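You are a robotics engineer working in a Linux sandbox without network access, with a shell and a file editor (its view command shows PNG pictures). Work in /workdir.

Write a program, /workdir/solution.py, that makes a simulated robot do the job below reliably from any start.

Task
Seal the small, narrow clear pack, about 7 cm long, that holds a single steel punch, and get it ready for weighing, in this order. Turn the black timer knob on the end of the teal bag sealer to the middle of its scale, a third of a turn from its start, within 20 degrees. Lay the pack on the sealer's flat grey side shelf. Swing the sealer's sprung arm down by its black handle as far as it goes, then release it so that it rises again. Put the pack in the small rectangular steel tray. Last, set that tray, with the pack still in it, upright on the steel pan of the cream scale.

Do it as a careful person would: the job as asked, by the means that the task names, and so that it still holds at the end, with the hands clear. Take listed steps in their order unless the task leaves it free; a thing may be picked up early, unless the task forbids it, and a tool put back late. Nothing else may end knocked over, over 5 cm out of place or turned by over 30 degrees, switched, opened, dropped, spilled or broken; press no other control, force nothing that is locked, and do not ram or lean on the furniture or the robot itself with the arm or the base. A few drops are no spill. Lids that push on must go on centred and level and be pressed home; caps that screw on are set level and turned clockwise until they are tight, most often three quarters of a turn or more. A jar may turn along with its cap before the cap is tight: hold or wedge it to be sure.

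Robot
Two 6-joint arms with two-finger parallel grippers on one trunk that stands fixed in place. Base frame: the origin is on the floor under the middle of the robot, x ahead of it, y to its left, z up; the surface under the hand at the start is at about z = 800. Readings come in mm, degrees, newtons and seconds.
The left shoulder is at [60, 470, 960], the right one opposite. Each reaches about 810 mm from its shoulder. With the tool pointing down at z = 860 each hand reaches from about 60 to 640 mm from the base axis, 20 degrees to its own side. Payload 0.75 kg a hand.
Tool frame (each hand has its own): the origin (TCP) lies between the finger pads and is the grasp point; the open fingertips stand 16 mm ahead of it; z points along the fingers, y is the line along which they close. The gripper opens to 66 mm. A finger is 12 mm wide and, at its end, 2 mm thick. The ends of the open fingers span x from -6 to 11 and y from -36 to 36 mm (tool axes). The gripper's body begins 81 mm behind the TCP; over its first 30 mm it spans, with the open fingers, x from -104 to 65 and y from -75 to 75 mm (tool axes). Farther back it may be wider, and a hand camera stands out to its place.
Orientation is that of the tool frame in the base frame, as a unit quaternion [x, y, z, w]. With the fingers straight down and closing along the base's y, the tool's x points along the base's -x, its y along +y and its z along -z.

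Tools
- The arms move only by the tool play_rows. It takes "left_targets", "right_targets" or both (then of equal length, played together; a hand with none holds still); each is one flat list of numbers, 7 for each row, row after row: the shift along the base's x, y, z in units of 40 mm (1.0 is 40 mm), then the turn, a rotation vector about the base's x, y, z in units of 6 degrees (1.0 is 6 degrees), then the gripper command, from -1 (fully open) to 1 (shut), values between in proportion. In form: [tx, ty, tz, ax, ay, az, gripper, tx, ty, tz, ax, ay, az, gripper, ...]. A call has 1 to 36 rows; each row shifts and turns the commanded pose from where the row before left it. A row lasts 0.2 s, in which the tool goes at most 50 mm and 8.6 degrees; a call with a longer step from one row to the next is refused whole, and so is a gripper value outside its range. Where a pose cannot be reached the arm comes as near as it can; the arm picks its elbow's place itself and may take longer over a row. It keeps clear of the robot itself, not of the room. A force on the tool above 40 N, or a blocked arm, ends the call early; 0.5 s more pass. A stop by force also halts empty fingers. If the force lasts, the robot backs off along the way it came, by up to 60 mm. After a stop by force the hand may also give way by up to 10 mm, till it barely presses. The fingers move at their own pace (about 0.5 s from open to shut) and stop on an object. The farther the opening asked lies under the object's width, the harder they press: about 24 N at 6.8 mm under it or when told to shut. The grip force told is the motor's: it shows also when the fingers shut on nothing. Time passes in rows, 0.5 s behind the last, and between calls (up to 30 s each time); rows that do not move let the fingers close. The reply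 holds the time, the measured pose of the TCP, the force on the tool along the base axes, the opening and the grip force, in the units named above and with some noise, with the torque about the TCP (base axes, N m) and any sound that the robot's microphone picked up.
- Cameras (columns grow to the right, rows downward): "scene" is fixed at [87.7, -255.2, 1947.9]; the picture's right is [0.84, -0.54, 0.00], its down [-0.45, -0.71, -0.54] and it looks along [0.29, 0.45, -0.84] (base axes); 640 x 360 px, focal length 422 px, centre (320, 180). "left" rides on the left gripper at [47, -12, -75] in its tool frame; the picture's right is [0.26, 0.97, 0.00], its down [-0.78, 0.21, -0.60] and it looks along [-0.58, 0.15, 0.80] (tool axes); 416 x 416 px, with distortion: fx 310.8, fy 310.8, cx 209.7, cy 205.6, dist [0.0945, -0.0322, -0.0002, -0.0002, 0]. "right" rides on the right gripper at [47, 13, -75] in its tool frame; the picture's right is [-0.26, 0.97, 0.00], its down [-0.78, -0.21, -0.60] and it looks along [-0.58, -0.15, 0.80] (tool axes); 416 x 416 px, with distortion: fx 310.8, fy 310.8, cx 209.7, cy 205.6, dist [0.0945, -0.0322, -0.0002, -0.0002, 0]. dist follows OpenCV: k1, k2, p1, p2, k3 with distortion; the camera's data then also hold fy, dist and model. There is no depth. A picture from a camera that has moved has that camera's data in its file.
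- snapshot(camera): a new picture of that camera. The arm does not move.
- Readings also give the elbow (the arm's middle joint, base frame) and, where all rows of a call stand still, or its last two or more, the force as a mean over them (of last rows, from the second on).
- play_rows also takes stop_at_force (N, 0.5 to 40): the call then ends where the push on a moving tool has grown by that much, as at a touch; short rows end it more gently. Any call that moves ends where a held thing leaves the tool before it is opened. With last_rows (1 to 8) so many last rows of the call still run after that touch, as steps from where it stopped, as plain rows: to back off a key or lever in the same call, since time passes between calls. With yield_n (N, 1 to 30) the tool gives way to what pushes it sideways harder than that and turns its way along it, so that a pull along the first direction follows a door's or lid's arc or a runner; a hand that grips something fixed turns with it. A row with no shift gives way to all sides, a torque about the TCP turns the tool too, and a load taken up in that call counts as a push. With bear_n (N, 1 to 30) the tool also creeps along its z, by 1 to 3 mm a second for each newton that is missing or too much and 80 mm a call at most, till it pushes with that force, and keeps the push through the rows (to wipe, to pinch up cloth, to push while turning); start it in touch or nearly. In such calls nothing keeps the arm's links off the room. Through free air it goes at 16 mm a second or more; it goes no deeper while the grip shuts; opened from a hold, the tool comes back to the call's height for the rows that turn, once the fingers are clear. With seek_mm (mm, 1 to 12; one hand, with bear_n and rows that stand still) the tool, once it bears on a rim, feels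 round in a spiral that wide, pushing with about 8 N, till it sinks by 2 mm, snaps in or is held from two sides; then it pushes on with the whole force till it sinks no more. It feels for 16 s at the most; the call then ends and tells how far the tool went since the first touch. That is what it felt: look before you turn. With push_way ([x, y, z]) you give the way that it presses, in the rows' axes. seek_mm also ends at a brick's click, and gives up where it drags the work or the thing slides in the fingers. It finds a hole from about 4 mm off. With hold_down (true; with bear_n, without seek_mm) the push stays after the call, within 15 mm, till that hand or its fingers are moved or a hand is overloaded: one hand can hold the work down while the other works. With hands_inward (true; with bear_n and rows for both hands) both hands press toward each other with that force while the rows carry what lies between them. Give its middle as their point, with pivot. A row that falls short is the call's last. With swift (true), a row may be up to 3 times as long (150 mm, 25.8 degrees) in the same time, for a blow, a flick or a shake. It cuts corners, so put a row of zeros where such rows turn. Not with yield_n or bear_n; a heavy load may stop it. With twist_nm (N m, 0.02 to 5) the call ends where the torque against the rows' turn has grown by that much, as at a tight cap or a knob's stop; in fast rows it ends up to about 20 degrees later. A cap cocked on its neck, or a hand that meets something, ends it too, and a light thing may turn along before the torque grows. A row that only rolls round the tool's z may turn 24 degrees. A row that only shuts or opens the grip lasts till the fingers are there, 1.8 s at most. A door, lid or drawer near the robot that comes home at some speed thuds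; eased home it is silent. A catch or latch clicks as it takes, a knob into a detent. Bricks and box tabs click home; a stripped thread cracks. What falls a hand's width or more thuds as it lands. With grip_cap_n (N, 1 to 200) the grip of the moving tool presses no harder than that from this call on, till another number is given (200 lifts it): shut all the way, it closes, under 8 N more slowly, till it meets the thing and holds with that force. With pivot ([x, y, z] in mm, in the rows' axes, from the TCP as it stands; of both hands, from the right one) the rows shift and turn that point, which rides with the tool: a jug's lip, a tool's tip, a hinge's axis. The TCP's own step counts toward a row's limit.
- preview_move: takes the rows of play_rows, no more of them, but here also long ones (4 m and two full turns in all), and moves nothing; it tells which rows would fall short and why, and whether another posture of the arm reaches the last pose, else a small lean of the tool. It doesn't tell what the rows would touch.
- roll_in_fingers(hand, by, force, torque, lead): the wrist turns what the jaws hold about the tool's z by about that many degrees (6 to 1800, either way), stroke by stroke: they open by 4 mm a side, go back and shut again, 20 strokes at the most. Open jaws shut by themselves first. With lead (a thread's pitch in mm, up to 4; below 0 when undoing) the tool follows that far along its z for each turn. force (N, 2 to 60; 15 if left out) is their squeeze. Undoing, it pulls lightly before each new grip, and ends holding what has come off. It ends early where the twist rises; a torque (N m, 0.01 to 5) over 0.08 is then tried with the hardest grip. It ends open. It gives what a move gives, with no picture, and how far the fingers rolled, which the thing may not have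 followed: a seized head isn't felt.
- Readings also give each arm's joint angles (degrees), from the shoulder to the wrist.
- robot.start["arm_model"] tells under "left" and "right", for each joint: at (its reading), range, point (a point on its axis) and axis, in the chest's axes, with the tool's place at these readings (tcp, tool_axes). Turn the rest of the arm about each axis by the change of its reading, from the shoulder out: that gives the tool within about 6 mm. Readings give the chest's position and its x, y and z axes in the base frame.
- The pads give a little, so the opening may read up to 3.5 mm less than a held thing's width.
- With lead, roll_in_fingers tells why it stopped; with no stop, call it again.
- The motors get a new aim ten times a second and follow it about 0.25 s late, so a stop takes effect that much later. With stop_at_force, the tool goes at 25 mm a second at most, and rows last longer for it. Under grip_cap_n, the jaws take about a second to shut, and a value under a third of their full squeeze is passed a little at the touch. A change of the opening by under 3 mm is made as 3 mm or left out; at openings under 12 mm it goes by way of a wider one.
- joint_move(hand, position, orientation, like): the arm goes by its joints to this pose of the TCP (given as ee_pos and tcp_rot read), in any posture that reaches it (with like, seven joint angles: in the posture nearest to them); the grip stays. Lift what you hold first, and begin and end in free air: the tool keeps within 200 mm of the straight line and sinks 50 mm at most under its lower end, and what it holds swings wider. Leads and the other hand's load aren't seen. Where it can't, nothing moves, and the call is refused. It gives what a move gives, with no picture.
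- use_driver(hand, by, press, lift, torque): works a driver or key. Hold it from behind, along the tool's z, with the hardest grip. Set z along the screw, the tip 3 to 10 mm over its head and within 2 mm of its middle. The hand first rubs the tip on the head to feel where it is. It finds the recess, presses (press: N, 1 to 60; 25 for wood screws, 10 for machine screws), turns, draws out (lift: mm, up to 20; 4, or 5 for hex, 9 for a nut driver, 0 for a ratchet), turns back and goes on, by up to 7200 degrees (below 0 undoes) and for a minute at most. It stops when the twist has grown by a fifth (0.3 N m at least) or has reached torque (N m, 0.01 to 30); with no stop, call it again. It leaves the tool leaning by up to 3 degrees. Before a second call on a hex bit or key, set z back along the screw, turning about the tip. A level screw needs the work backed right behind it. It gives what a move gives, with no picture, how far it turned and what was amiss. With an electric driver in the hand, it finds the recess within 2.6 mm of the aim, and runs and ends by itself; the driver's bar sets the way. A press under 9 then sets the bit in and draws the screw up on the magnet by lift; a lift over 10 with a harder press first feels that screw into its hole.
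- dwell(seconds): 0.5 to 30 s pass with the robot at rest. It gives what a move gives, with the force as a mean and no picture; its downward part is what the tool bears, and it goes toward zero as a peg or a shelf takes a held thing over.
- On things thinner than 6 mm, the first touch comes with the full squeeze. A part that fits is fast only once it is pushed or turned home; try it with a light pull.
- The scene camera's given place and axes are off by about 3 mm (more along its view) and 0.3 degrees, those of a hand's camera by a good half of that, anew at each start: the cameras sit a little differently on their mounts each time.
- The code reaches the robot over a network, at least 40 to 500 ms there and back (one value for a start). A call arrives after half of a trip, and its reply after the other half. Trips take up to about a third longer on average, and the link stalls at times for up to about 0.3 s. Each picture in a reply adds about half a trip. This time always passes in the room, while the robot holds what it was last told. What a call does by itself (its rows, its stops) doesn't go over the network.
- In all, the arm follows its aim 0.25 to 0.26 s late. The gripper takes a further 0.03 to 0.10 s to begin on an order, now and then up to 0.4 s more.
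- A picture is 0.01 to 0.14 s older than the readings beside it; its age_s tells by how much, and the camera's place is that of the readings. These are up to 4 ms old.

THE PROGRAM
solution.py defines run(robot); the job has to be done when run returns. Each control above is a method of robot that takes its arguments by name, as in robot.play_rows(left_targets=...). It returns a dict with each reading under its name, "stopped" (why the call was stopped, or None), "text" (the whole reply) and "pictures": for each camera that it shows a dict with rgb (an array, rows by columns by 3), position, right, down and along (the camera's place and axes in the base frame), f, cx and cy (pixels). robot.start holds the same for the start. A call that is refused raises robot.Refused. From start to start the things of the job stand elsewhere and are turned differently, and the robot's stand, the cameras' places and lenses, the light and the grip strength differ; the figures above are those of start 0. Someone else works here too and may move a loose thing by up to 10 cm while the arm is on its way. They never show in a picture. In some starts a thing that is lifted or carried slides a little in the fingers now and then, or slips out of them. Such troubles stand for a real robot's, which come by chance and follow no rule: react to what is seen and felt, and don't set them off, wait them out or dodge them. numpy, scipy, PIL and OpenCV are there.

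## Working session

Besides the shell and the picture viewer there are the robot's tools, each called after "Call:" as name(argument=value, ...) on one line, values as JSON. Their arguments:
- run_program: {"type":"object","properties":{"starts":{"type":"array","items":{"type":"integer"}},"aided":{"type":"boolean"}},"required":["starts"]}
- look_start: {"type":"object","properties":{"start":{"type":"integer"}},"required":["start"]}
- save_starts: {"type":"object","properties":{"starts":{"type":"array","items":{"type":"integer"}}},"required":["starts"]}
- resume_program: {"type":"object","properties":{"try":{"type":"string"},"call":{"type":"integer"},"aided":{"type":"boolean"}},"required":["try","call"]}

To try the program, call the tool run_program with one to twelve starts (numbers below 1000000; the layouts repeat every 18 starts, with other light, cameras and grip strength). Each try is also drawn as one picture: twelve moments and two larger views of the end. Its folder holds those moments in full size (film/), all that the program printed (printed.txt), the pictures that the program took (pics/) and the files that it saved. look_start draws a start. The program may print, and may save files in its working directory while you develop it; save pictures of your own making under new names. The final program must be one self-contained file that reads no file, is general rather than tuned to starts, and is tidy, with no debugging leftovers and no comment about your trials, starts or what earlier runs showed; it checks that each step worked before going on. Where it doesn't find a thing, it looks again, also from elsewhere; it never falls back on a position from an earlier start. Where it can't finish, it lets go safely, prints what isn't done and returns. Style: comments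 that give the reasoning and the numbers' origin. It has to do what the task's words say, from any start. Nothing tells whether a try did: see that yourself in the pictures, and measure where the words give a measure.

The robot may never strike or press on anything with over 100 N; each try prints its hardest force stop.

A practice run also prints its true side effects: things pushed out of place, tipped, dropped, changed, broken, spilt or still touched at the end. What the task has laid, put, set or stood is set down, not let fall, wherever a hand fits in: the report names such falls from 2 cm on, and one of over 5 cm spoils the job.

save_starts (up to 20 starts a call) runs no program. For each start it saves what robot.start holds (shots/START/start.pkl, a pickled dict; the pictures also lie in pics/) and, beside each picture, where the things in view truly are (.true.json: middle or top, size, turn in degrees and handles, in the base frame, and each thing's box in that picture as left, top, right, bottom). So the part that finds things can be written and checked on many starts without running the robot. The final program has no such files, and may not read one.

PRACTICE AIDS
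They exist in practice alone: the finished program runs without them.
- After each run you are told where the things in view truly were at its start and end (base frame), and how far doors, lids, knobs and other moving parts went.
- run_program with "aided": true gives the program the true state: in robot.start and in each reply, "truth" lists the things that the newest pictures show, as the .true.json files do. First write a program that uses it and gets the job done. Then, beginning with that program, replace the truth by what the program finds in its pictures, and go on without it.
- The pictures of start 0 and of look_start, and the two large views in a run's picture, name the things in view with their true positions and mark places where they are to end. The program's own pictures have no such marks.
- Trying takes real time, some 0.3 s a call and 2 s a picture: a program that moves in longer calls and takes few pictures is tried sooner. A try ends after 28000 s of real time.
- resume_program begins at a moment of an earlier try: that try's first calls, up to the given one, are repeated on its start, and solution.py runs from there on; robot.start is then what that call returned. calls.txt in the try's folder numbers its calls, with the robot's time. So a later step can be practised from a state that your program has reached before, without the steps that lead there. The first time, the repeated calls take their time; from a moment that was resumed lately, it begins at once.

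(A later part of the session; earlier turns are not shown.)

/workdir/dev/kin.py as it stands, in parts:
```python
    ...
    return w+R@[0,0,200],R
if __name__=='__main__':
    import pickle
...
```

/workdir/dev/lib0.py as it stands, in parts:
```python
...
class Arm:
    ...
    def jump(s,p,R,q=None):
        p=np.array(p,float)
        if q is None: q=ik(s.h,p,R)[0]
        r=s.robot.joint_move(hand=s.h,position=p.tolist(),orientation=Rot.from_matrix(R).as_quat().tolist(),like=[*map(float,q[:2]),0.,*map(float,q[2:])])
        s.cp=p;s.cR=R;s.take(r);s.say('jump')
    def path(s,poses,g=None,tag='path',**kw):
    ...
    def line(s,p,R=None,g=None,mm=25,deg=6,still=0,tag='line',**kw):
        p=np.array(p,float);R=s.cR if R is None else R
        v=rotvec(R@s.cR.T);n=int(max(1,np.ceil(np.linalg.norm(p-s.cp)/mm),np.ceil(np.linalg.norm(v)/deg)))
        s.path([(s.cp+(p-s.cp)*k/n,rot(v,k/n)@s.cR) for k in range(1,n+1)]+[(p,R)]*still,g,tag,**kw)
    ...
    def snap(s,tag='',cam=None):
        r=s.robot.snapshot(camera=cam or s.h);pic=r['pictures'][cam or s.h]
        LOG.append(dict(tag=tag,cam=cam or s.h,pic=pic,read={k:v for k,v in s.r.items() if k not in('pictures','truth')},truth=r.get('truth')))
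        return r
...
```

```bash
cd /workdir; cut -c1-260 runs/004_start0/printed.txt | head -48;  cut -c1-260 runs/004_start5/printed.txt | head -36
cat > dev/mont.py <<'E'
import pickle,sys,cv2,numpy as np
def mont(ims,cols,out,scale=1):
    h=max(i.shape[0] for i in ims);w=max(i.shape[1] for i in ims)
    ims=[np.pad(i,((0,h-i.shape[0]),(0,w-i.shape[1]),(0,0))) for i in ims]
    while len(ims)%cols: ims.append(np.zeros_like(ims[0]))
    m=np.vstack([np.hstack(ims[i:i+cols]) for i in range(0,len(ims),cols)])
    if scale!=1: m=cv2.resize(m,None,fx=scale,fy=scale,interpolation=cv2.INTER_AREA if scale<1 else cv2.INTER_CUBIC)
    cv2.imwrite(out,m)
def lab(rgb,t):
    im=np.ascontiguousarray(rgb[:,:,::-1]).copy();cv2.putText(im,t,(4,im.shape[0]-8),0,.5,(0,255,255),1);return im
if __name__=='__main__':
    L=pickle.load(open(sys.argv[1]+'/log.pkl','rb'));key=sys.argv[2]
    mont([lab(l['pic']['rgb'],f"{i} {l['tag']}") for i,l in enumerate(L) if any(l['tag'].startswith(k) for k in key.split(','))],int(sys.argv[4]) if len(sys.argv)>4 else 4,sys.argv[3])
E
python3 dev/mont.py runs/004_start0 high,knob pics/a.png; python3 dev/mont.py runs/004_start5 high,knob pics/b.png
```

```text
   1.6 l jump           p [ 312.6  398.6 1078.3] err [ 1.6 -1.4 -4.7] [ 0.4  1.6 -0.1] f [ 9.6 -4.   6.4] t [0.0, 0.3, 0.0] w 66.0 q [ 18.  -23.4 110.2  -2.9  85.3  18. ]  []
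30 120 0 [array([ 24.87131468, -30.24678246, 147.90406421, -20.70036656,
        36.5065277 ,  38.76915638]), array([  24.87131468,  -30.24678246,  147.90406421,  159.29963344,
        -36.5065277 , -141.23084362])]
   3.9 l jump           p [310.1 400.8 933.1] err [-0.9  0.8 -3.8] [0.3 1.3 0.3] f [10.6 -2.   1.7] t [0.1, 0.31, 0.16] w 66.0 q [ 24.5 -29.2 147.6 -19.9  37.   38.2]  []
   5.0 l settle         p [310.5 399.7 935.8] err [-1.4  0.5 -4.9] [0.4 1.4 0.2] f [10.3 -2.9  2.3] t [0.1, 0.34, 0.15] w 66.0 q [ 25.1 -30.  147.9 -20.9  36.4  39. ]  []
   6.2 l settle         p [310.5 400.2 935.9] err [-1.9  0.7 -6. ] [ 0.7  1.5 -0. ] f [ 7.2 -5.7 -1. ] t [0.23, 0.15, 0.08] w 66.0 q [ 25.  -30.  148.  -20.9  36.4  38.7]  []
45 80 0 [array([ 31.7746396 , -22.83462886, 162.52948978,  89.84151593,
       -21.86058425, -66.17622209]), array([ 31.7746396 , -22.83462886, 162.52948978, -90.15848407,
        21.86058425, 113.82377791])]
   9.7 l jump           p [314.6 399.1 889.9] err [ 0.2 -0.9  0.3] [-0.2 -0.  -0.2] f [3.1 3.3 2.9] t [-0.16, 0.07, -0.27] w 66.0 q [ 31.7 -22.7 162.4  89.8 -21.6 -66.3]  []
  10.8 l settle         p [313.6 400.2 888.8] err [-0.7 -0.7 -0.4] [-0.2  0.2 -0.4] f [ 2.1 -2.9  3.2] t [-0.09, 0.03, 0.06] w 66.0 q [ 31.6 -22.7 162.5  90.2 -21.6 -66.7]  []
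  12.0 l settle         p [313.6 401.5 888.4] err [-1.5  0.8 -1.6] [ 0.1  0.4 -0.1] f [-2.9 -1.8  2. ] t [0.18, -0.12, 0.27] w 66.0 q [ 31.8 -22.5 162.5  90.1 -22.3 -66.3]  []
45 50 0 [array([ 27.54289559, -12.21312734, 160.83557762,  62.93036286,
       -21.54305926, -40.97139611]), array([  27.54289559,  -12.21312734,  160.83557762, -117.06963714,
         21.54305926,  139.02860389])]
  13.9 l jump           p [332.2 401.6 866.5] err [-3.4  1.6 -1.9] [0.4 0.5 0. ] f [-8.9  2.5  2.6] t [0.11, -0.19, 0.23] w 66.0 q [ 27.8 -12.3 161.2  64.4 -21.5 -42.4]  []
  15.0 l settle         p [335.3 399.7 867.7] err [-3.8  1.3 -2.5] [0.1 0.6 0. ] f [-6.4  0.7  1.9] t [0.06, -0.16, 0.18] w 66.0 q [ 27.5 -12.  160.8  62.4 -21.5 -40.3]  []
  16.2 l settle         p [335.7 400.  867.8] err [-3.7  1.3 -3.1] [0.1 0.5 0.2] f [-5.6  7.4  3.2] t [-0.14, 0.28, -0.26] w 66.0 q [ 27.5 -11.9 160.8  62.4 -21.6 -40.4]  []
45 50 30 [array([ 49.72100195,   3.24759292, 150.9218931 , -82.71965774,
        50.73922369, 107.62812855]), array([ 49.72100195,   3.24759292, 150.9218931 ,  97.28034226,
       -50.73922369, -72.37187145])]
  20.3 l jump           p [332.8 385.5 860.7] err [-2.8  3.2 -2.9] [0.3 0.6 0.2] f [-3.4  6.5  5.7] t [-0.26, 0.32, -0.08] w 66.0 q [ 49.5   3.4 151.4 -82.5  50.4 107.4]  []
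  21.5 l settle         p [335.3 382.5 862.7] err [-3.2  3.4 -3.8] [0.3 0.9 0.2] f [-2.5  6.3  0.2] t [-0.26, 0.24, -0.13] w 66.0 q [ 49.6   3.4 150.8 -82.5  50.5 107.3]  []
  22.6 l settle         p [336.2 381.9 863.9] err [-2.6  2.9 -3.6] [ 0.5  1.  -0. ] f [-2.2  5.2  0.1] t [-0.19, 0.18, -0.17] w 66.0 q [ 49.7   3.4 150.7 -82.9  50.8 107.3]  []
45 50 -30 [array([ -7.8008556 ,  -6.65905825, 165.01124135, -49.53683655,
       -35.91223766,  60.02619606]), array([  -7.8008556 ,   -6.65905825,  165.01124135,  130.46316345,
         35.91223766, -119.97380394])]
  25.2 l jump           p [318.8 407.  823.9] err [-16.8 -10.7 -39.7] [22.3 17.  -5.3] f [-7.2  3.9  1.1] t [-0.23, -0.02, -0.24] w 66.0 q [ 1.380e+01 -5.600e+00  1.574e+02 -6.380e+01  1.000e-01  7.980e+01] stopped (left hand): the force on the tool passed its
  27.2 l settle         p [338.8 417.1 864.1] err [-13.7 -11.3 -39.2] [22.6 17.1 -5.1] f [ 3.  -2.8  6.9] t [0.26, 0.29, 0.02] w 66.0 q [ -6.8  -6.6 164.4 -48.3 -35.   59.7]  []
  28.4 l settle         p [335.4 418.1 863.2] err [-13.9 -10.8 -39.7] [22.6 17.2 -5.1] f [ 4.5 -1.7  2.3] t [0.24, 0.3, 0.13] w 66.0 q [ -7.8  -6.5 164.9 -49.5 -35.7  60.2]  []
55 50 0 [array([ 33.38725131,  -3.85154079, 166.89548348,  42.790325  ,
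       -41.57278093, -13.9959688 ]), array([  33.38725131,   -3.85154079,  166.89548348, -137.209675  ,
         41.57278093,  166.0040312 ])]
  31.5 l jump           p [330.7 399.7 861.5] err [ 0.7 -0.3 -0.2] [-0.3  0.1  0.3] f [4.1 2.7 7.2] t [-0.06, 0.34, -0.16] w 66.0 q [ 33.3  -3.6 166.5  43.  -41.3 -14. ]  []
  32.7 l settle         p [329.3 400.  860.6] err [-0.1 -0.3 -1.3] [-0.3  0.4  0.3] f [ 2.4 -3.4  2.3] t [-0.06, 0.19, 0.11] w 66.0 q [ 33.4  -3.6 166.8  42.9 -41.3 -14.1]  []
  33.8 l settle         p [329.4 400.8 860.5] err [-0.7  0.5 -2.4] [0.2 0.7 0.2] f [3.8 0.9 0.6] t [-0.02, 0.4, -0.19] w 66.0 q [ 33.3  -3.6 166.8  43.  -41.4 -14.5]  []
45 30 0 [array([ 25.2583128 ,  -5.54181648, 159.16073898,  49.38893271,
       -23.4188638 , -28.49226022]), array([  25.2583128 ,   -5.54181648,  159.16073898, -130.61106729,
         23.4188638 ,  151.50773978])]
  35.5 l jump           p [344.  402.1 845.4] err [-5.8  2.1 -8.8] [ 0.7  1.2 -0.3] f [ -1.9  -2.  -10.1] t [0.1, -0.23, -0.02] w 66.0 q [ 25.3  -4.  159.8  48.  -24.  -27.3]  []
  36.7 l settle         p [350.2 400.2 854.2] err [-5.4  2.3 -8.8] [0.6 1.4 0.1] f [ -2.6  -2.4 -10.3] t [0.15, -0.3, 0.02] w 66.0 q [ 25.3  -5.4 158.8  50.7 -23.2 -29.4]  []
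  37.8 l settle         p [350.6 400.  854.7] err [-4.6  2.3 -8.3] [0.7 1.6 0.3] f [ 1.5 -2.  -9.2] t [0.13, -0.28, 0.04] w 66.0 q [ 25.3  -5.5 158.7  50.8 -23.1 -29.8]  []
  41.1 l jump           p [288.6 399.5 974.5] err [-2.4 -0.5 -8.5] [ 0.3  1.5 -0.2] f [ 2.8 -1.3 -6.5] t [-0.25, -0.21, -0.02] w 66.0 q [ 23.3 -32.  137.9  -8.8  57.5  26.8]  []
  43.0 l jump           p [ 249.3  469.6 1146.1] err [-0.7 -0.4 -3.9] [0.5 0.3 0. ] f [-5.9 -2.2 -9.7] t [0.1, -0.36, 0.04] w 66.0 q [  0.6 -29.1 100.7  -0.5 108.8   0.4]  []
  44.8 l jump           p [ 387.6  334.2 1067.4] err [-42.5 139.4  71.5] [ 4.   9.5 15.7] f [ 9.4 -9.4  0.1] t [-0.02, -0.25, -0.18] w 65.1 q [22.1 -7.3 97.4  0.7 80.2  1.4] stopped (left hand): the force on the tool passed its limit at 41 N (the readings are 
  47.1 l settle         p [425.1 205.4 999.5] err [-47.5 150.   75. ] [ 3.9  9.4 17.6] f [-9.9  7.4 -1.4] t [0.13, 0.37, 0.03] w 66.0 q [36.2  5.7 96.9 -0.7 57.3  1.8]  []
  48.7 l jump           p [450.5 181.7 917.7] err [-1.6  3.2 -3.1] [0.6 0.4 0.5] f [-1.9  2.5  3.1] t [0.25, 0.2, -0.01] w 66.0 q [36.6 17.2 96.9 -0.6 46.6  0.7]  []
   1.5 l jump           p [ 263.1  197.7 1073.3] err [ 2.1 -2.3 -9.7] [1.4 1.2 0.1] f [  9.  -12.    6.4] t [0.22, 0.25, -0.01] w 66.0 q [58.1 -6.3 95.1 -8.2 87.6 58.2]  []
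30 120 0 [array([ 69.49047997,  -5.50173939, 126.44182061, -35.65802712,
        53.45074358,  89.77340411]), array([ 69.49047997,  -5.50173939, 126.44182061, 144.34197288,
       -53.45074358, -90.22659589])]
   3.0 l jump           p [261.2 200.9 937.2] err [0.2 0.9 0.3] [0.2 0.3 0.4] f [ 1.  -0.9  5.9] t [0.29, 0.1, 0.19] w 66.0 q [ 69.3  -5.3 126.  -35.2  54.   89.5]  []
   3.9 l settle         p [261.  200.4 935.2] err [ 0.2  1.3 -1.4] [0.4 0.3 0.3] f [ 1.2 -1.9  6.5] t [0.35, 0.08, 0.22] w 66.0 q [ 69.4  -5.2 126.6 -35.8  53.2  89.9]  []
   4.8 l settle         p [260.8 200.4 935.1] err [ 0.   1.7 -3.3] [0.5 0.3 0.3] f [0.4 1.8 1.6] t [-0.07, -0.03, -0.07] w 66.0 q [ 69.5  -5.2 126.6 -35.8  53.2  89.9]  []
45 80 0 [array([ 76.86394483,   3.55669808, 134.9500413 , -63.18195995,
        50.49721814, 123.26050216]), array([ 76.86394483,   3.55669808, 134.9500413 , 116.81804005,
       -50.49721814, -56.73949784])]
   6.2 l jump           p [265.5 200.8 889.9] err [1.1 0.8 0.3] [-0.   0.2  0.6] f [ 0.8 -2.8  6.1] t [0.25, -0.15, 0.31] w 66.0 q [ 76.6   3.7 134.6 -62.6  50.7 123.1]  []
   7.1 l settle         p [263.9 200.4 888.3] err [ 0.5  1.2 -0.9] [0.  0.2 0.3] f [ 1.7 -1.7  6.8] t [0.24, -0.15, 0.33] w 66.0 q [ 76.9   3.8 135.2 -63.7  50.3 123.6]  []
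   8.1 l settle         p [263.2 201.6 887.4] err [-0.7  2.8 -3.1] [0.4 0.4 0. ] f [0.2 7.7 1. ] t [-0.23, 0.16, -0.31] w 66.0 q [ 76.9   3.8 135.2 -63.2  50.3 123.2]  []
45 50 0 [array([ 72.67530685,   8.03749107, 134.73980357, -68.92987062,
        46.33527621, 127.03362075]), array([ 72.67530685,   8.03749107, 134.73980357, 111.07012938,
       -46.33527621, -52.96637925])]
   9.0 l jump           p [282.8 204.5 866.3] err [-2.8  4.5 -2.1] [0.9 0.4 0.2] f [-4.   8.9  4.3] t [0.2, -0.14, 0.3] w 66.0 q [ 72.9   8.  135.2 -68.1  46.6 126.3]  []
   9.9 l settle         p [286.2 199.4 867.8] err [-2.3  3.9 -2.6] [ 0.9  0.3 -0. ] f [-4.7  8.9  4.1] t [0.2, -0.19, 0.27] w 66.0 q [ 72.6   8.3 134.6 -69.4  46.2 127.3]  []
  10.9 l settle         p [286.4 199.  867.1] err [-1.5  2.9 -3.9] [ 0.7  0.3 -0.1] f [-3.8  4.1  1.6] t [0.18, -0.27, 0.13] w 66.0 q [ 72.4   8.3 134.6 -69.3  45.8 127.3]  []
45 50 30 [array([ 76.77513928,  22.88795913, 116.26900624, -55.00736519,
        69.88117912,  98.10472554]), array([ 76.77513928,  22.88795913, 116.26900624, 124.99263481,
       -69.88117912, -81.89527446])]
  12.2 l jump           p [285.8 185.6 860.6] err [ 0.2  3.3 -3. ] [0.2 0.4 0. ] f [-1.2 11.3  2.8] t [-0.26, 0.11, -0.23] w 66.0 q [ 76.5  23.  116.8 -54.9  69.3  98.1]  []
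  13.1 l settle         p [285.2 182.8 863.1] err [-0.3  3.8 -3.5] [0.4 0.6 0.4] f [-1.6 11.9  2.6] t [-0.29, 0.26, -0.17] w 66.0 q [ 76.8  23.1 116.  -54.7  70.1  97.9]  []
  14.0 l settle         p [285.2 182.4 863.3] err [-0.7  3.8 -3.9] [0.8 0.8 0.4] f [-1.6  6.7  2. ] t [-0.03, 0.05, 0.15] w 66.0 q [ 76.8  23.2 116.  -54.8  70.1  97.8]  []
45 50 -30 [array([ 65.12025346,   2.3077831 , 152.40238804,  58.88827661,
       -35.13596681,  11.67385751]), array([  65.12025346,    2.3077831 ,  152.40238804, -121.11172339,
         35.13596681, -168.32614249])]
  15.9 l jump           p [232.3 149.8 812.2] err [-53.3 -67.9 -51.4] [ 42.7  20.7 -32.7] f [-3.9 10.9  3.5] t [-0.34, 0.07, -0.08] w 66.0 q [ 69.7  16.3 123.  -25.2  36.6  60.5] stopped (left hand): the force on the tool passed its limit at 40 N (the readings
  18.2 l settle         p [277.8 205.2 852.3] err [-61.2 -80.4 -62.7] [ 49.7  24.5 -37.2] f [  3.5 -11.4  -6.1] t [0.01, 0.37, -0.12] w 66.0 q [  65.8    3.5  148.5 -110.4   28.8  175.1]  ['left hand out of reach, approached as far as the arm can: row 9 (row 9
  19.0 l settle         p [278.4 206.6 853.9] err [-68.4 -91.4 -72.5] [ 56.1  27.7 -41.3] f [ 4.  -8.8 -8.8] t [0.0, 0.28, -0.23] w 66.0 q [  65.8    3.1  148.5 -109.4   28.9  174.9]  ['left hand out of reach, approached as far as the arm can: row 1 (row 1: jo
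55 50 0 [array([ 78.23944195,  13.50529147, 137.06909772, -80.34923193,
        54.43622591, 143.75279404]), array([ 78.23944195,  13.50529147, 137.06909772,  99.65076807,
       -54.43622591, -36.24720596])]
  20.4 l jump           p [279.5 203.2 859.2] err [-0.5  3.2 -2.5] [ 0.2  0.6 -0.2] f [-0.2  9.7  3.8] t [-0.19, 0.25, -0.23] w 66.0 q [ 77.9  13.4 137.6 -80.5  53.7 143.7]  []
  21.3 l settle         p [279.2 201.9 860.6] err [-1.4  5.1 -3.6] [0.5 0.7 0. ] f [0.  8.7 4.5] t [-0.13, 0.38, -0.16] w 66.0 q [ 78.3  13.7 137.2 -80.1  54.5 143.6]  []
```

View /workdir/pics/a.png

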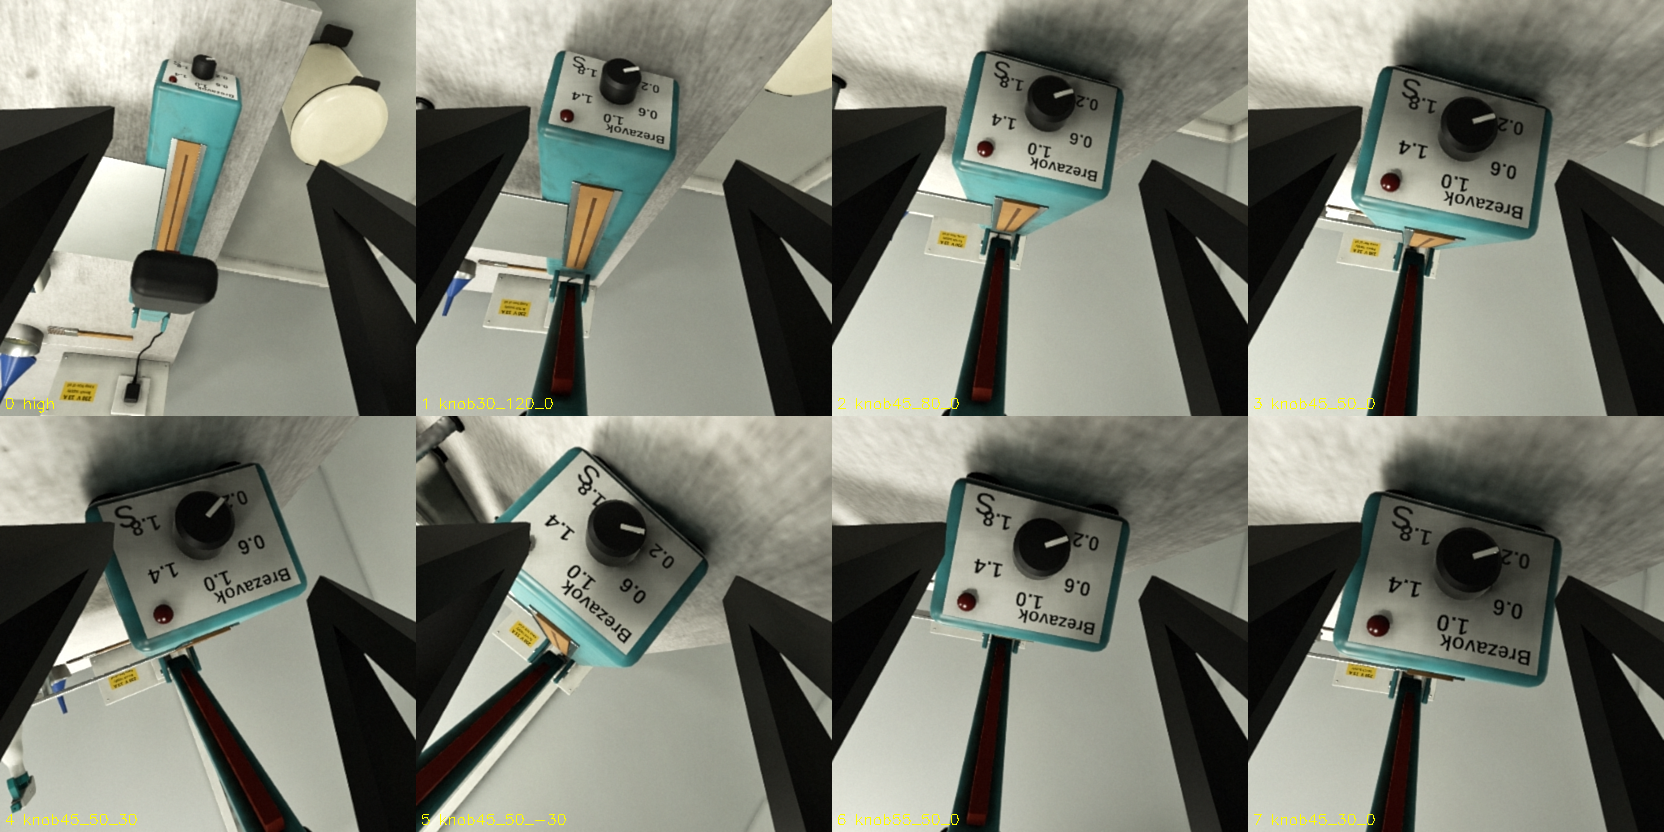

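View /workdir/pics/b.png

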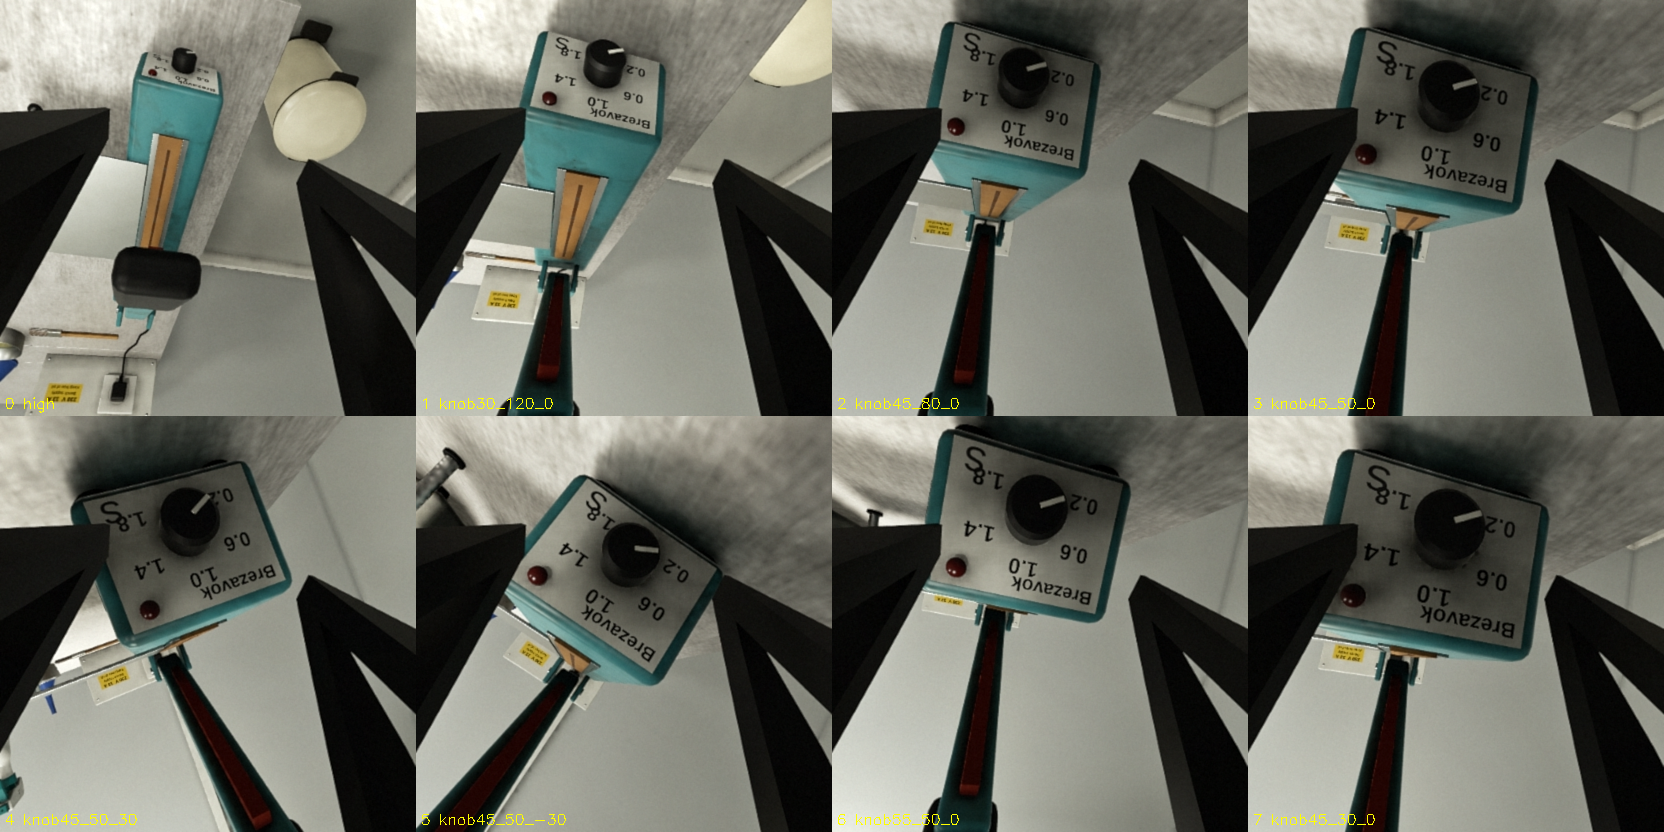

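```bash
cd /workdir; python3 dev/mont.py runs/004_start0 pack,tray pics/a.png 5; python3 dev/mont.py runs/004_start5 pack,tray pics/b.png 5
```

```text
(no output)
```

View /workdir/pics/a.png

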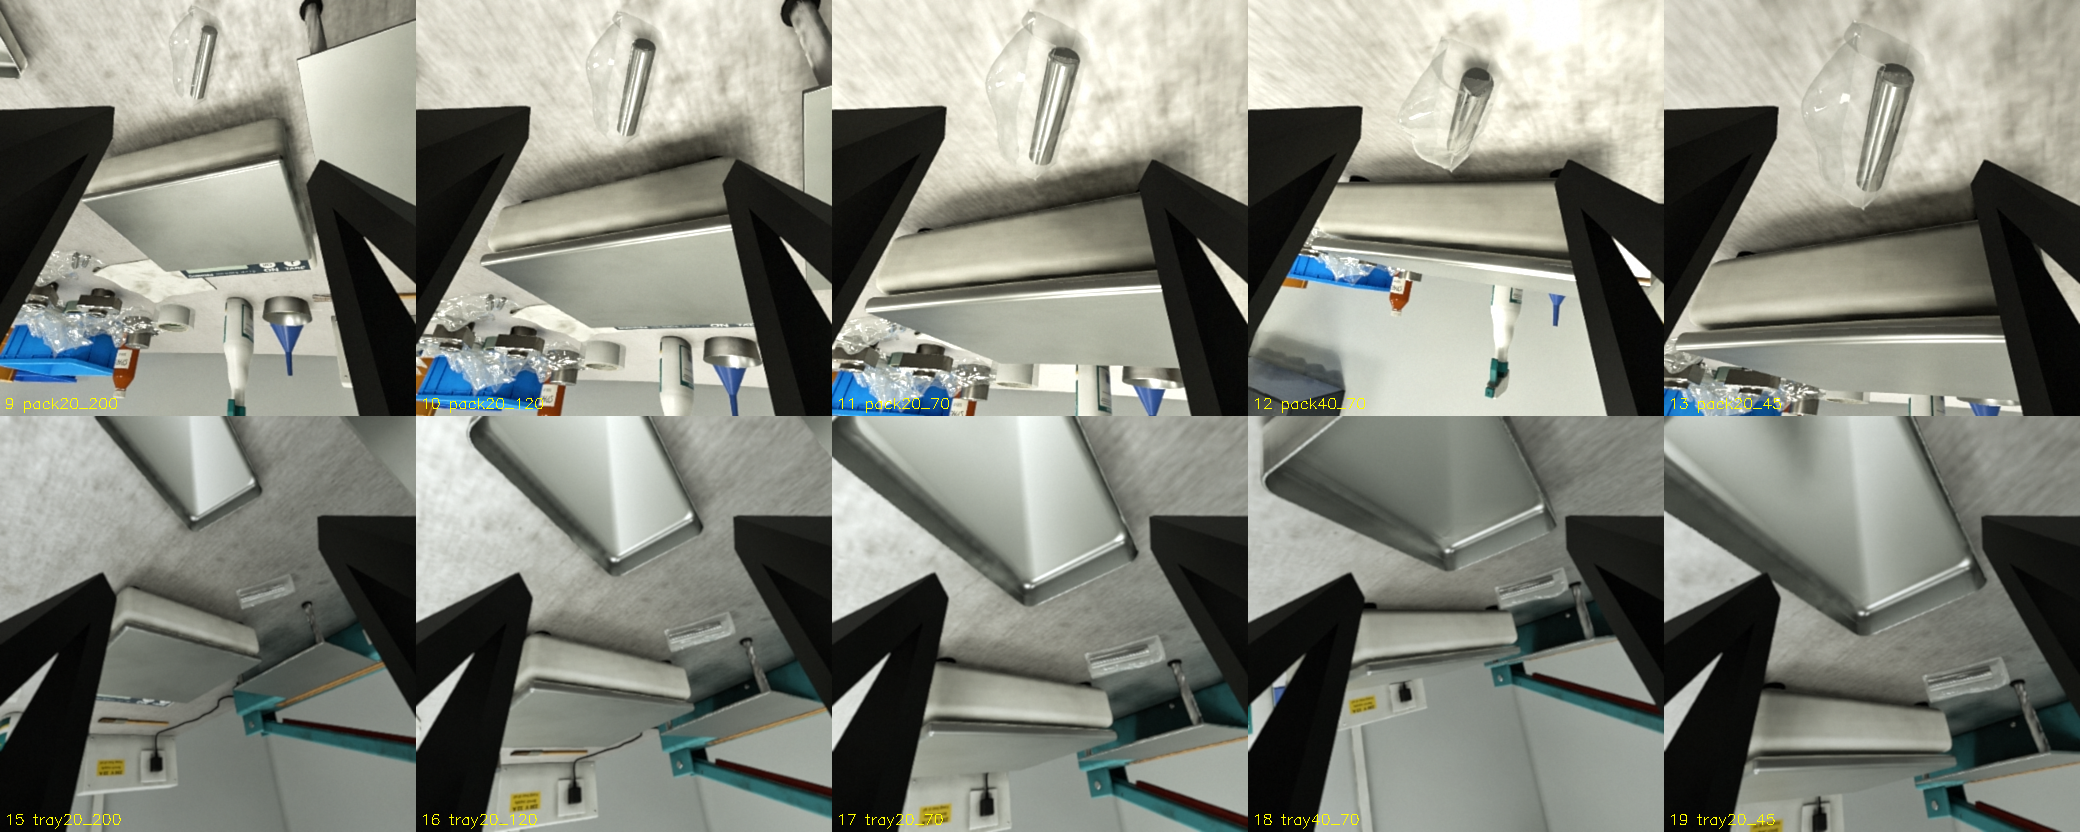

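View /workdir/pics/b.png

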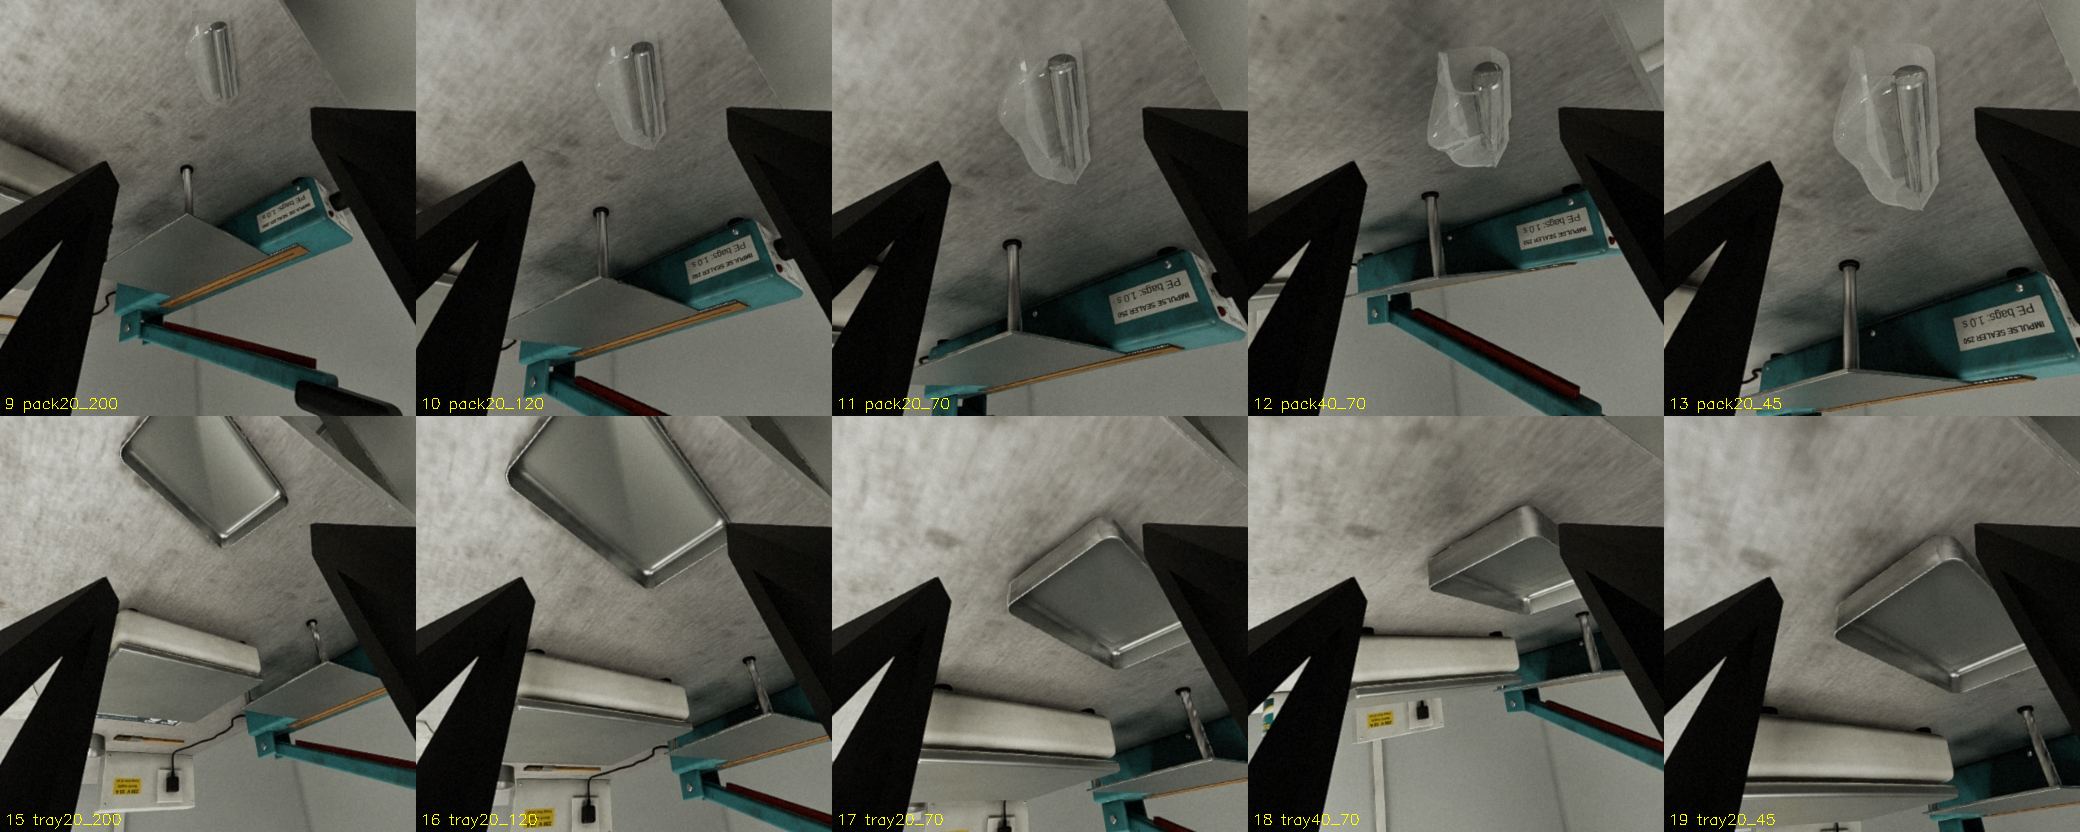

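View /workdir/runs/004_start5/film.png

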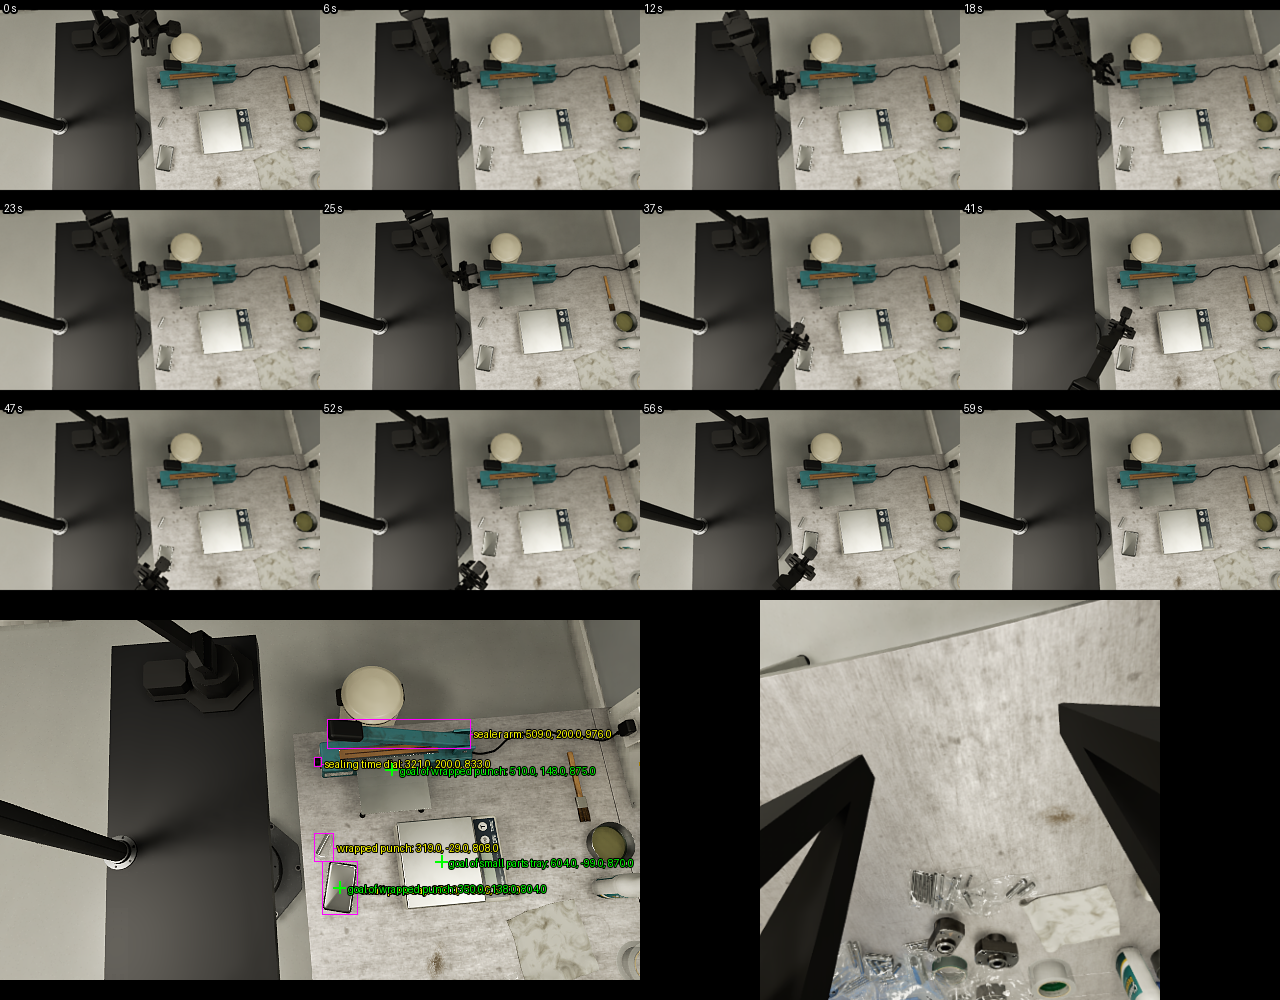

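```bash
cd /workdir; cat > dev/geo.py <<'E'
import pickle,json,numpy as np,cv2,sys
sys.path.insert(0,'dev')
from mont import mont
def proj(p,X):
    R=np.array([p['right'],p['down'],p['along']]); c=(np.array(X,float)-p['position'])@R.T
    x,y=c[...,0]/c[...,2],c[...,1]/c[...,2]
    if 'dist' in p:
        r2=x*x+y*y;k=p['dist'];s=1+k[0]*r2+k[1]*r2*r2;x=x*s;y=y*s
    return np.stack([p['f']*x+p['cx'],p['f']*y+p['cy']],-1)
def top(p,x0,x1,y0,y1,z,res=1):
    xs=np.arange(x1,x0,-res);ys=np.arange(y1,y0,-res)
    P=np.stack([*np.meshgrid(xs,ys,indexing='ij'),np.full((len(xs),len(ys)),z)],-1)
    u=proj(p,P).astype(np.float32)
    return cv2.remap(p['rgb'],u[...,0],u[...,1],cv2.INTER_CUBIC)
def grid(im,x1,y1,res,step=50):
    im=np.ascontiguousarray(im[:,:,::-1]).copy();o=im.copy()
    for i in range(im.shape[0]):
        x=x1-i*res
        if abs(x/step-round(x/step))<1e-6: cv2.line(o,(0,i),(im.shape[1],i),(0,0,255),1);cv2.putText(im,str(int(x)),(2,i-2),0,.4,(0,0,255));cv2.putText(o,str(int(x)),(2,i-2),0,.4,(0,0,255))
    for j in range(im.shape[1]):
        y=y1-j*res
        if abs(y/step-round(y/step))<1e-6: cv2.line(o,(j,0),(j,im.shape[0]),(0,0,255),1);cv2.putText(im,str(int(y)),(j+2,12),0,.4,(0,0,255));cv2.putText(o,str(int(y)),(j+2,12),0,.4,(0,0,255))
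    return cv2.addWeighted(im,.65,o,.35,0)
if __name__=='__main__':
    p=pickle.load(open('shots/1/start.pkl','rb'))['pictures']['scene']
    cv2.imwrite('pics/a.png',grid(top(p,300,850,-250,300,872,.5),850,300,.5))
    p=pickle.load(open('shots/3/start.pkl','rb'))['pictures']['scene']
    cv2.imwrite('pics/b.png',grid(top(p,-250,700,-700,700,833,1),700,700,1))
E
python3 dev/geo.py
```

```text
(no output)
```

View /workdir/pics/a.png

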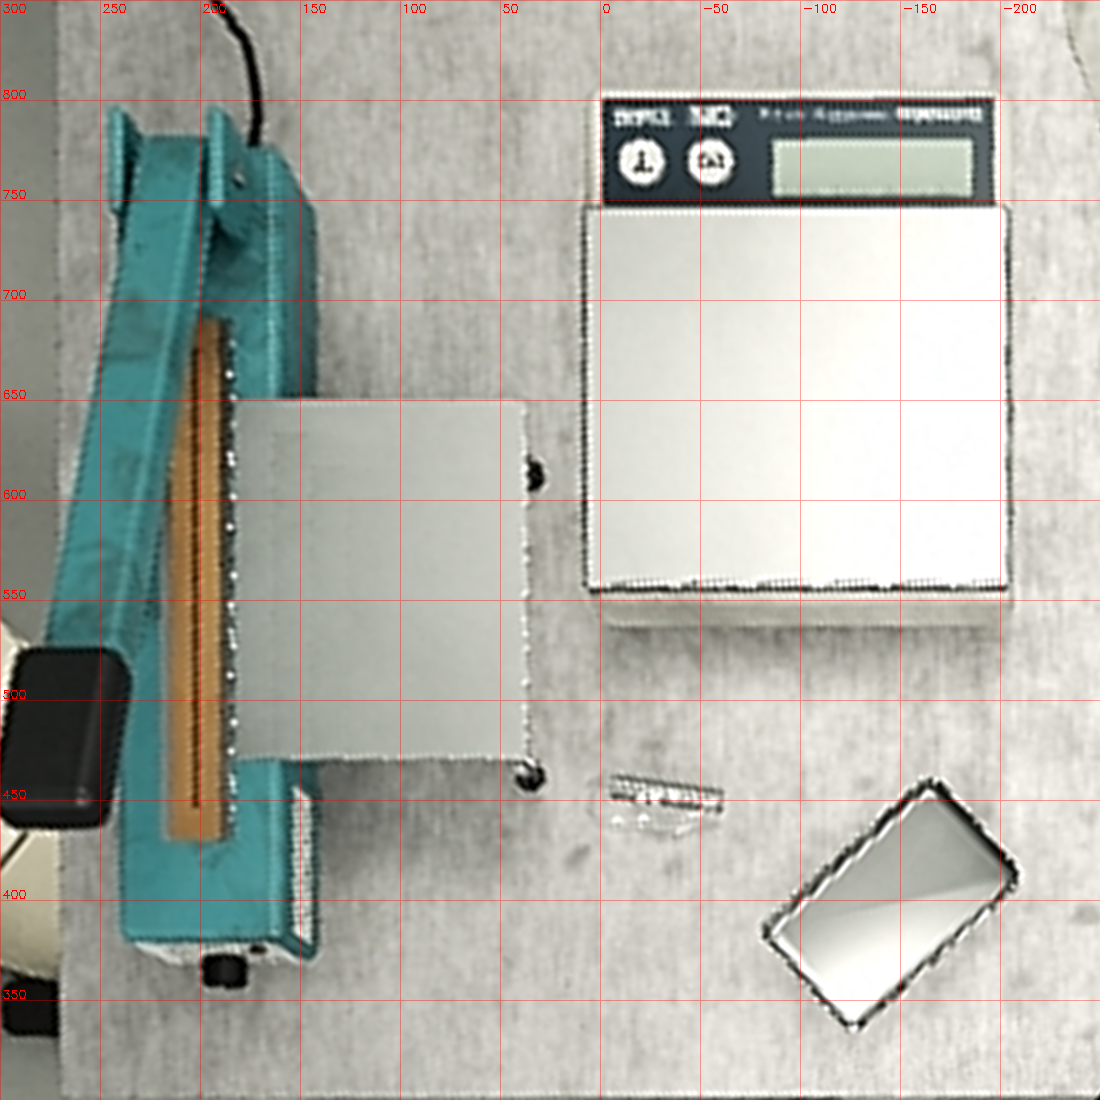

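View /workdir/pics/b.png

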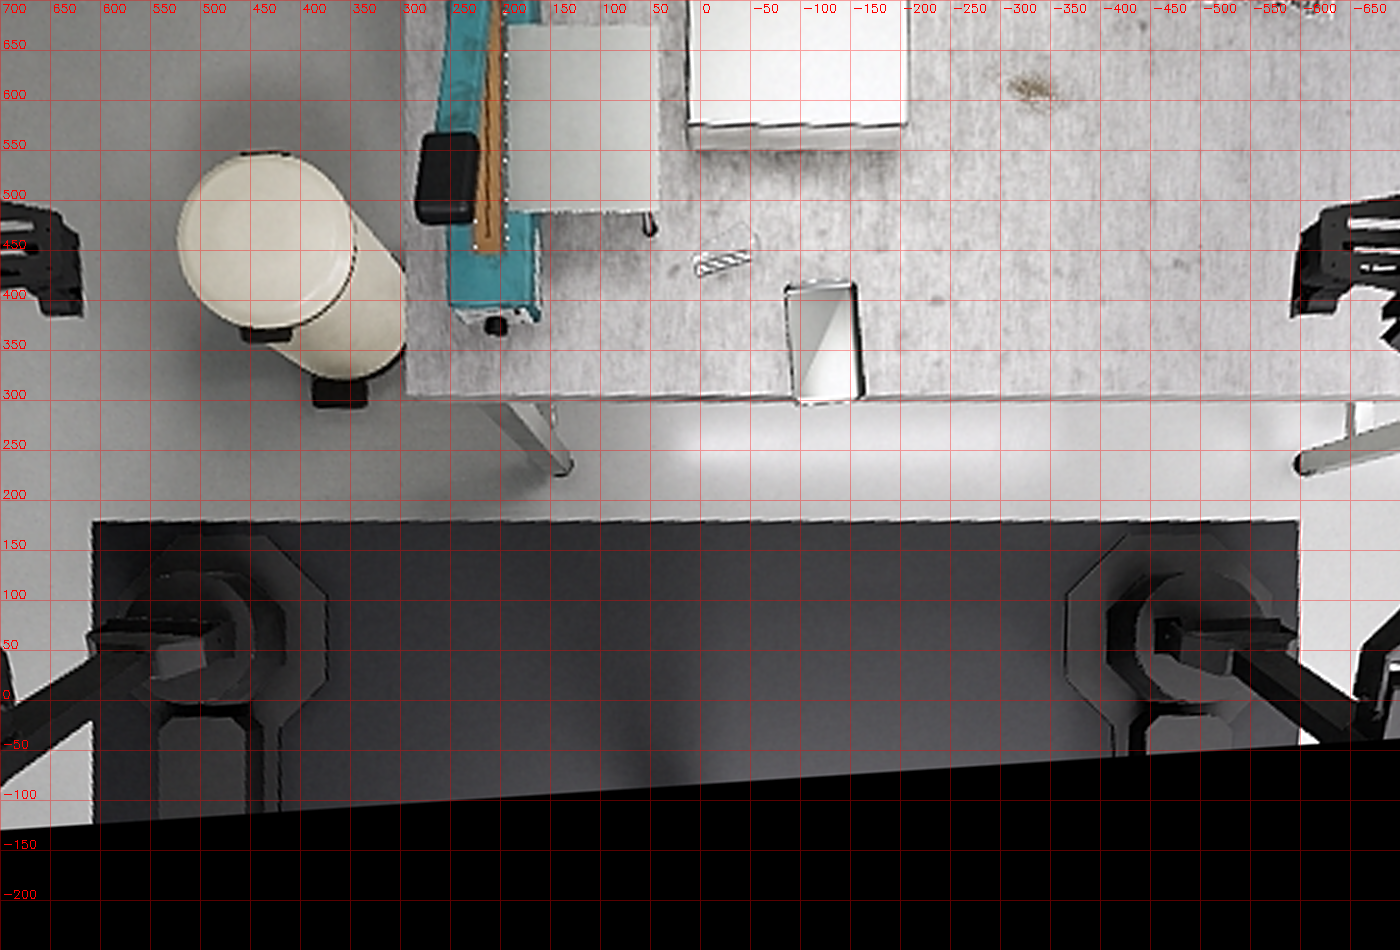

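Call:
save_starts(starts=[18,19,20,21,22,23,24,25,26,27,28,29,30,31,32,33,34,35])

```text
shots/18: start.pkl, pics/000_scene.true.json, pics/000_right.true.json, pics/000_left.true.json
shots/19: start.pkl, pics/000_scene.true.json, pics/000_right.true.json, pics/000_left.true.json
shots/20: start.pkl, pics/000_scene.true.json, pics/000_right.true.json, pics/000_left.true.json
shots/21: start.pkl, pics/000_scene.true.json, pics/000_right.true.json, pics/000_left.true.json
shots/22: start.pkl, pics/000_scene.true.json, pics/000_right.true.json, pics/000_left.true.json
shots/23: start.pkl, pics/000_scene.true.json, pics/000_right.true.json, pics/000_left.true.json
shots/24: start.pkl, pics/000_scene.true.json, pics/000_right.true.json, pics/000_left.true.json
shots/25: start.pkl, pics/000_scene.true.json, pics/000_right.true.json, pics/000_left.true.json
shots/26: start.pkl, pics/000_scene.true.json, pics/000_right.true.json, pics/000_left.true.json
shots/27: start.pkl, pics/000_scene.true.json, pics/000_right.true.json, pics/000_left.true.json
shots/28: start.pkl, pics/000_scene.true.json, pics/000_right.true.json, pics/000_left.true.json
shots/29: start.pkl, pics/000_scene.true.json, pics/000_right.true.json, pics/000_left.true.json
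shots/30: start.pkl, pics/000_scene.true.json, pics/000_right.true.json, pics/000_left.true.json
shots/31: start.pkl, pics/000_scene.true.json, pics/000_right.true.json, pics/000_left.true.json
shots/32: start.pkl, pics/000_scene.true.json, pics/000_right.true.json, pics/000_left.true.json
shots/33: start.pkl, pics/000_scene.true.json, pics/000_right.true.json, pics/000_left.true.json
shots/34: start.pkl, pics/000_scene.true.json, pics/000_right.true.json, pics/000_left.true.json
shots/35: start.pkl, pics/000_scene.true.json, pics/000_right.true.json, pics/000_left.true.json
```

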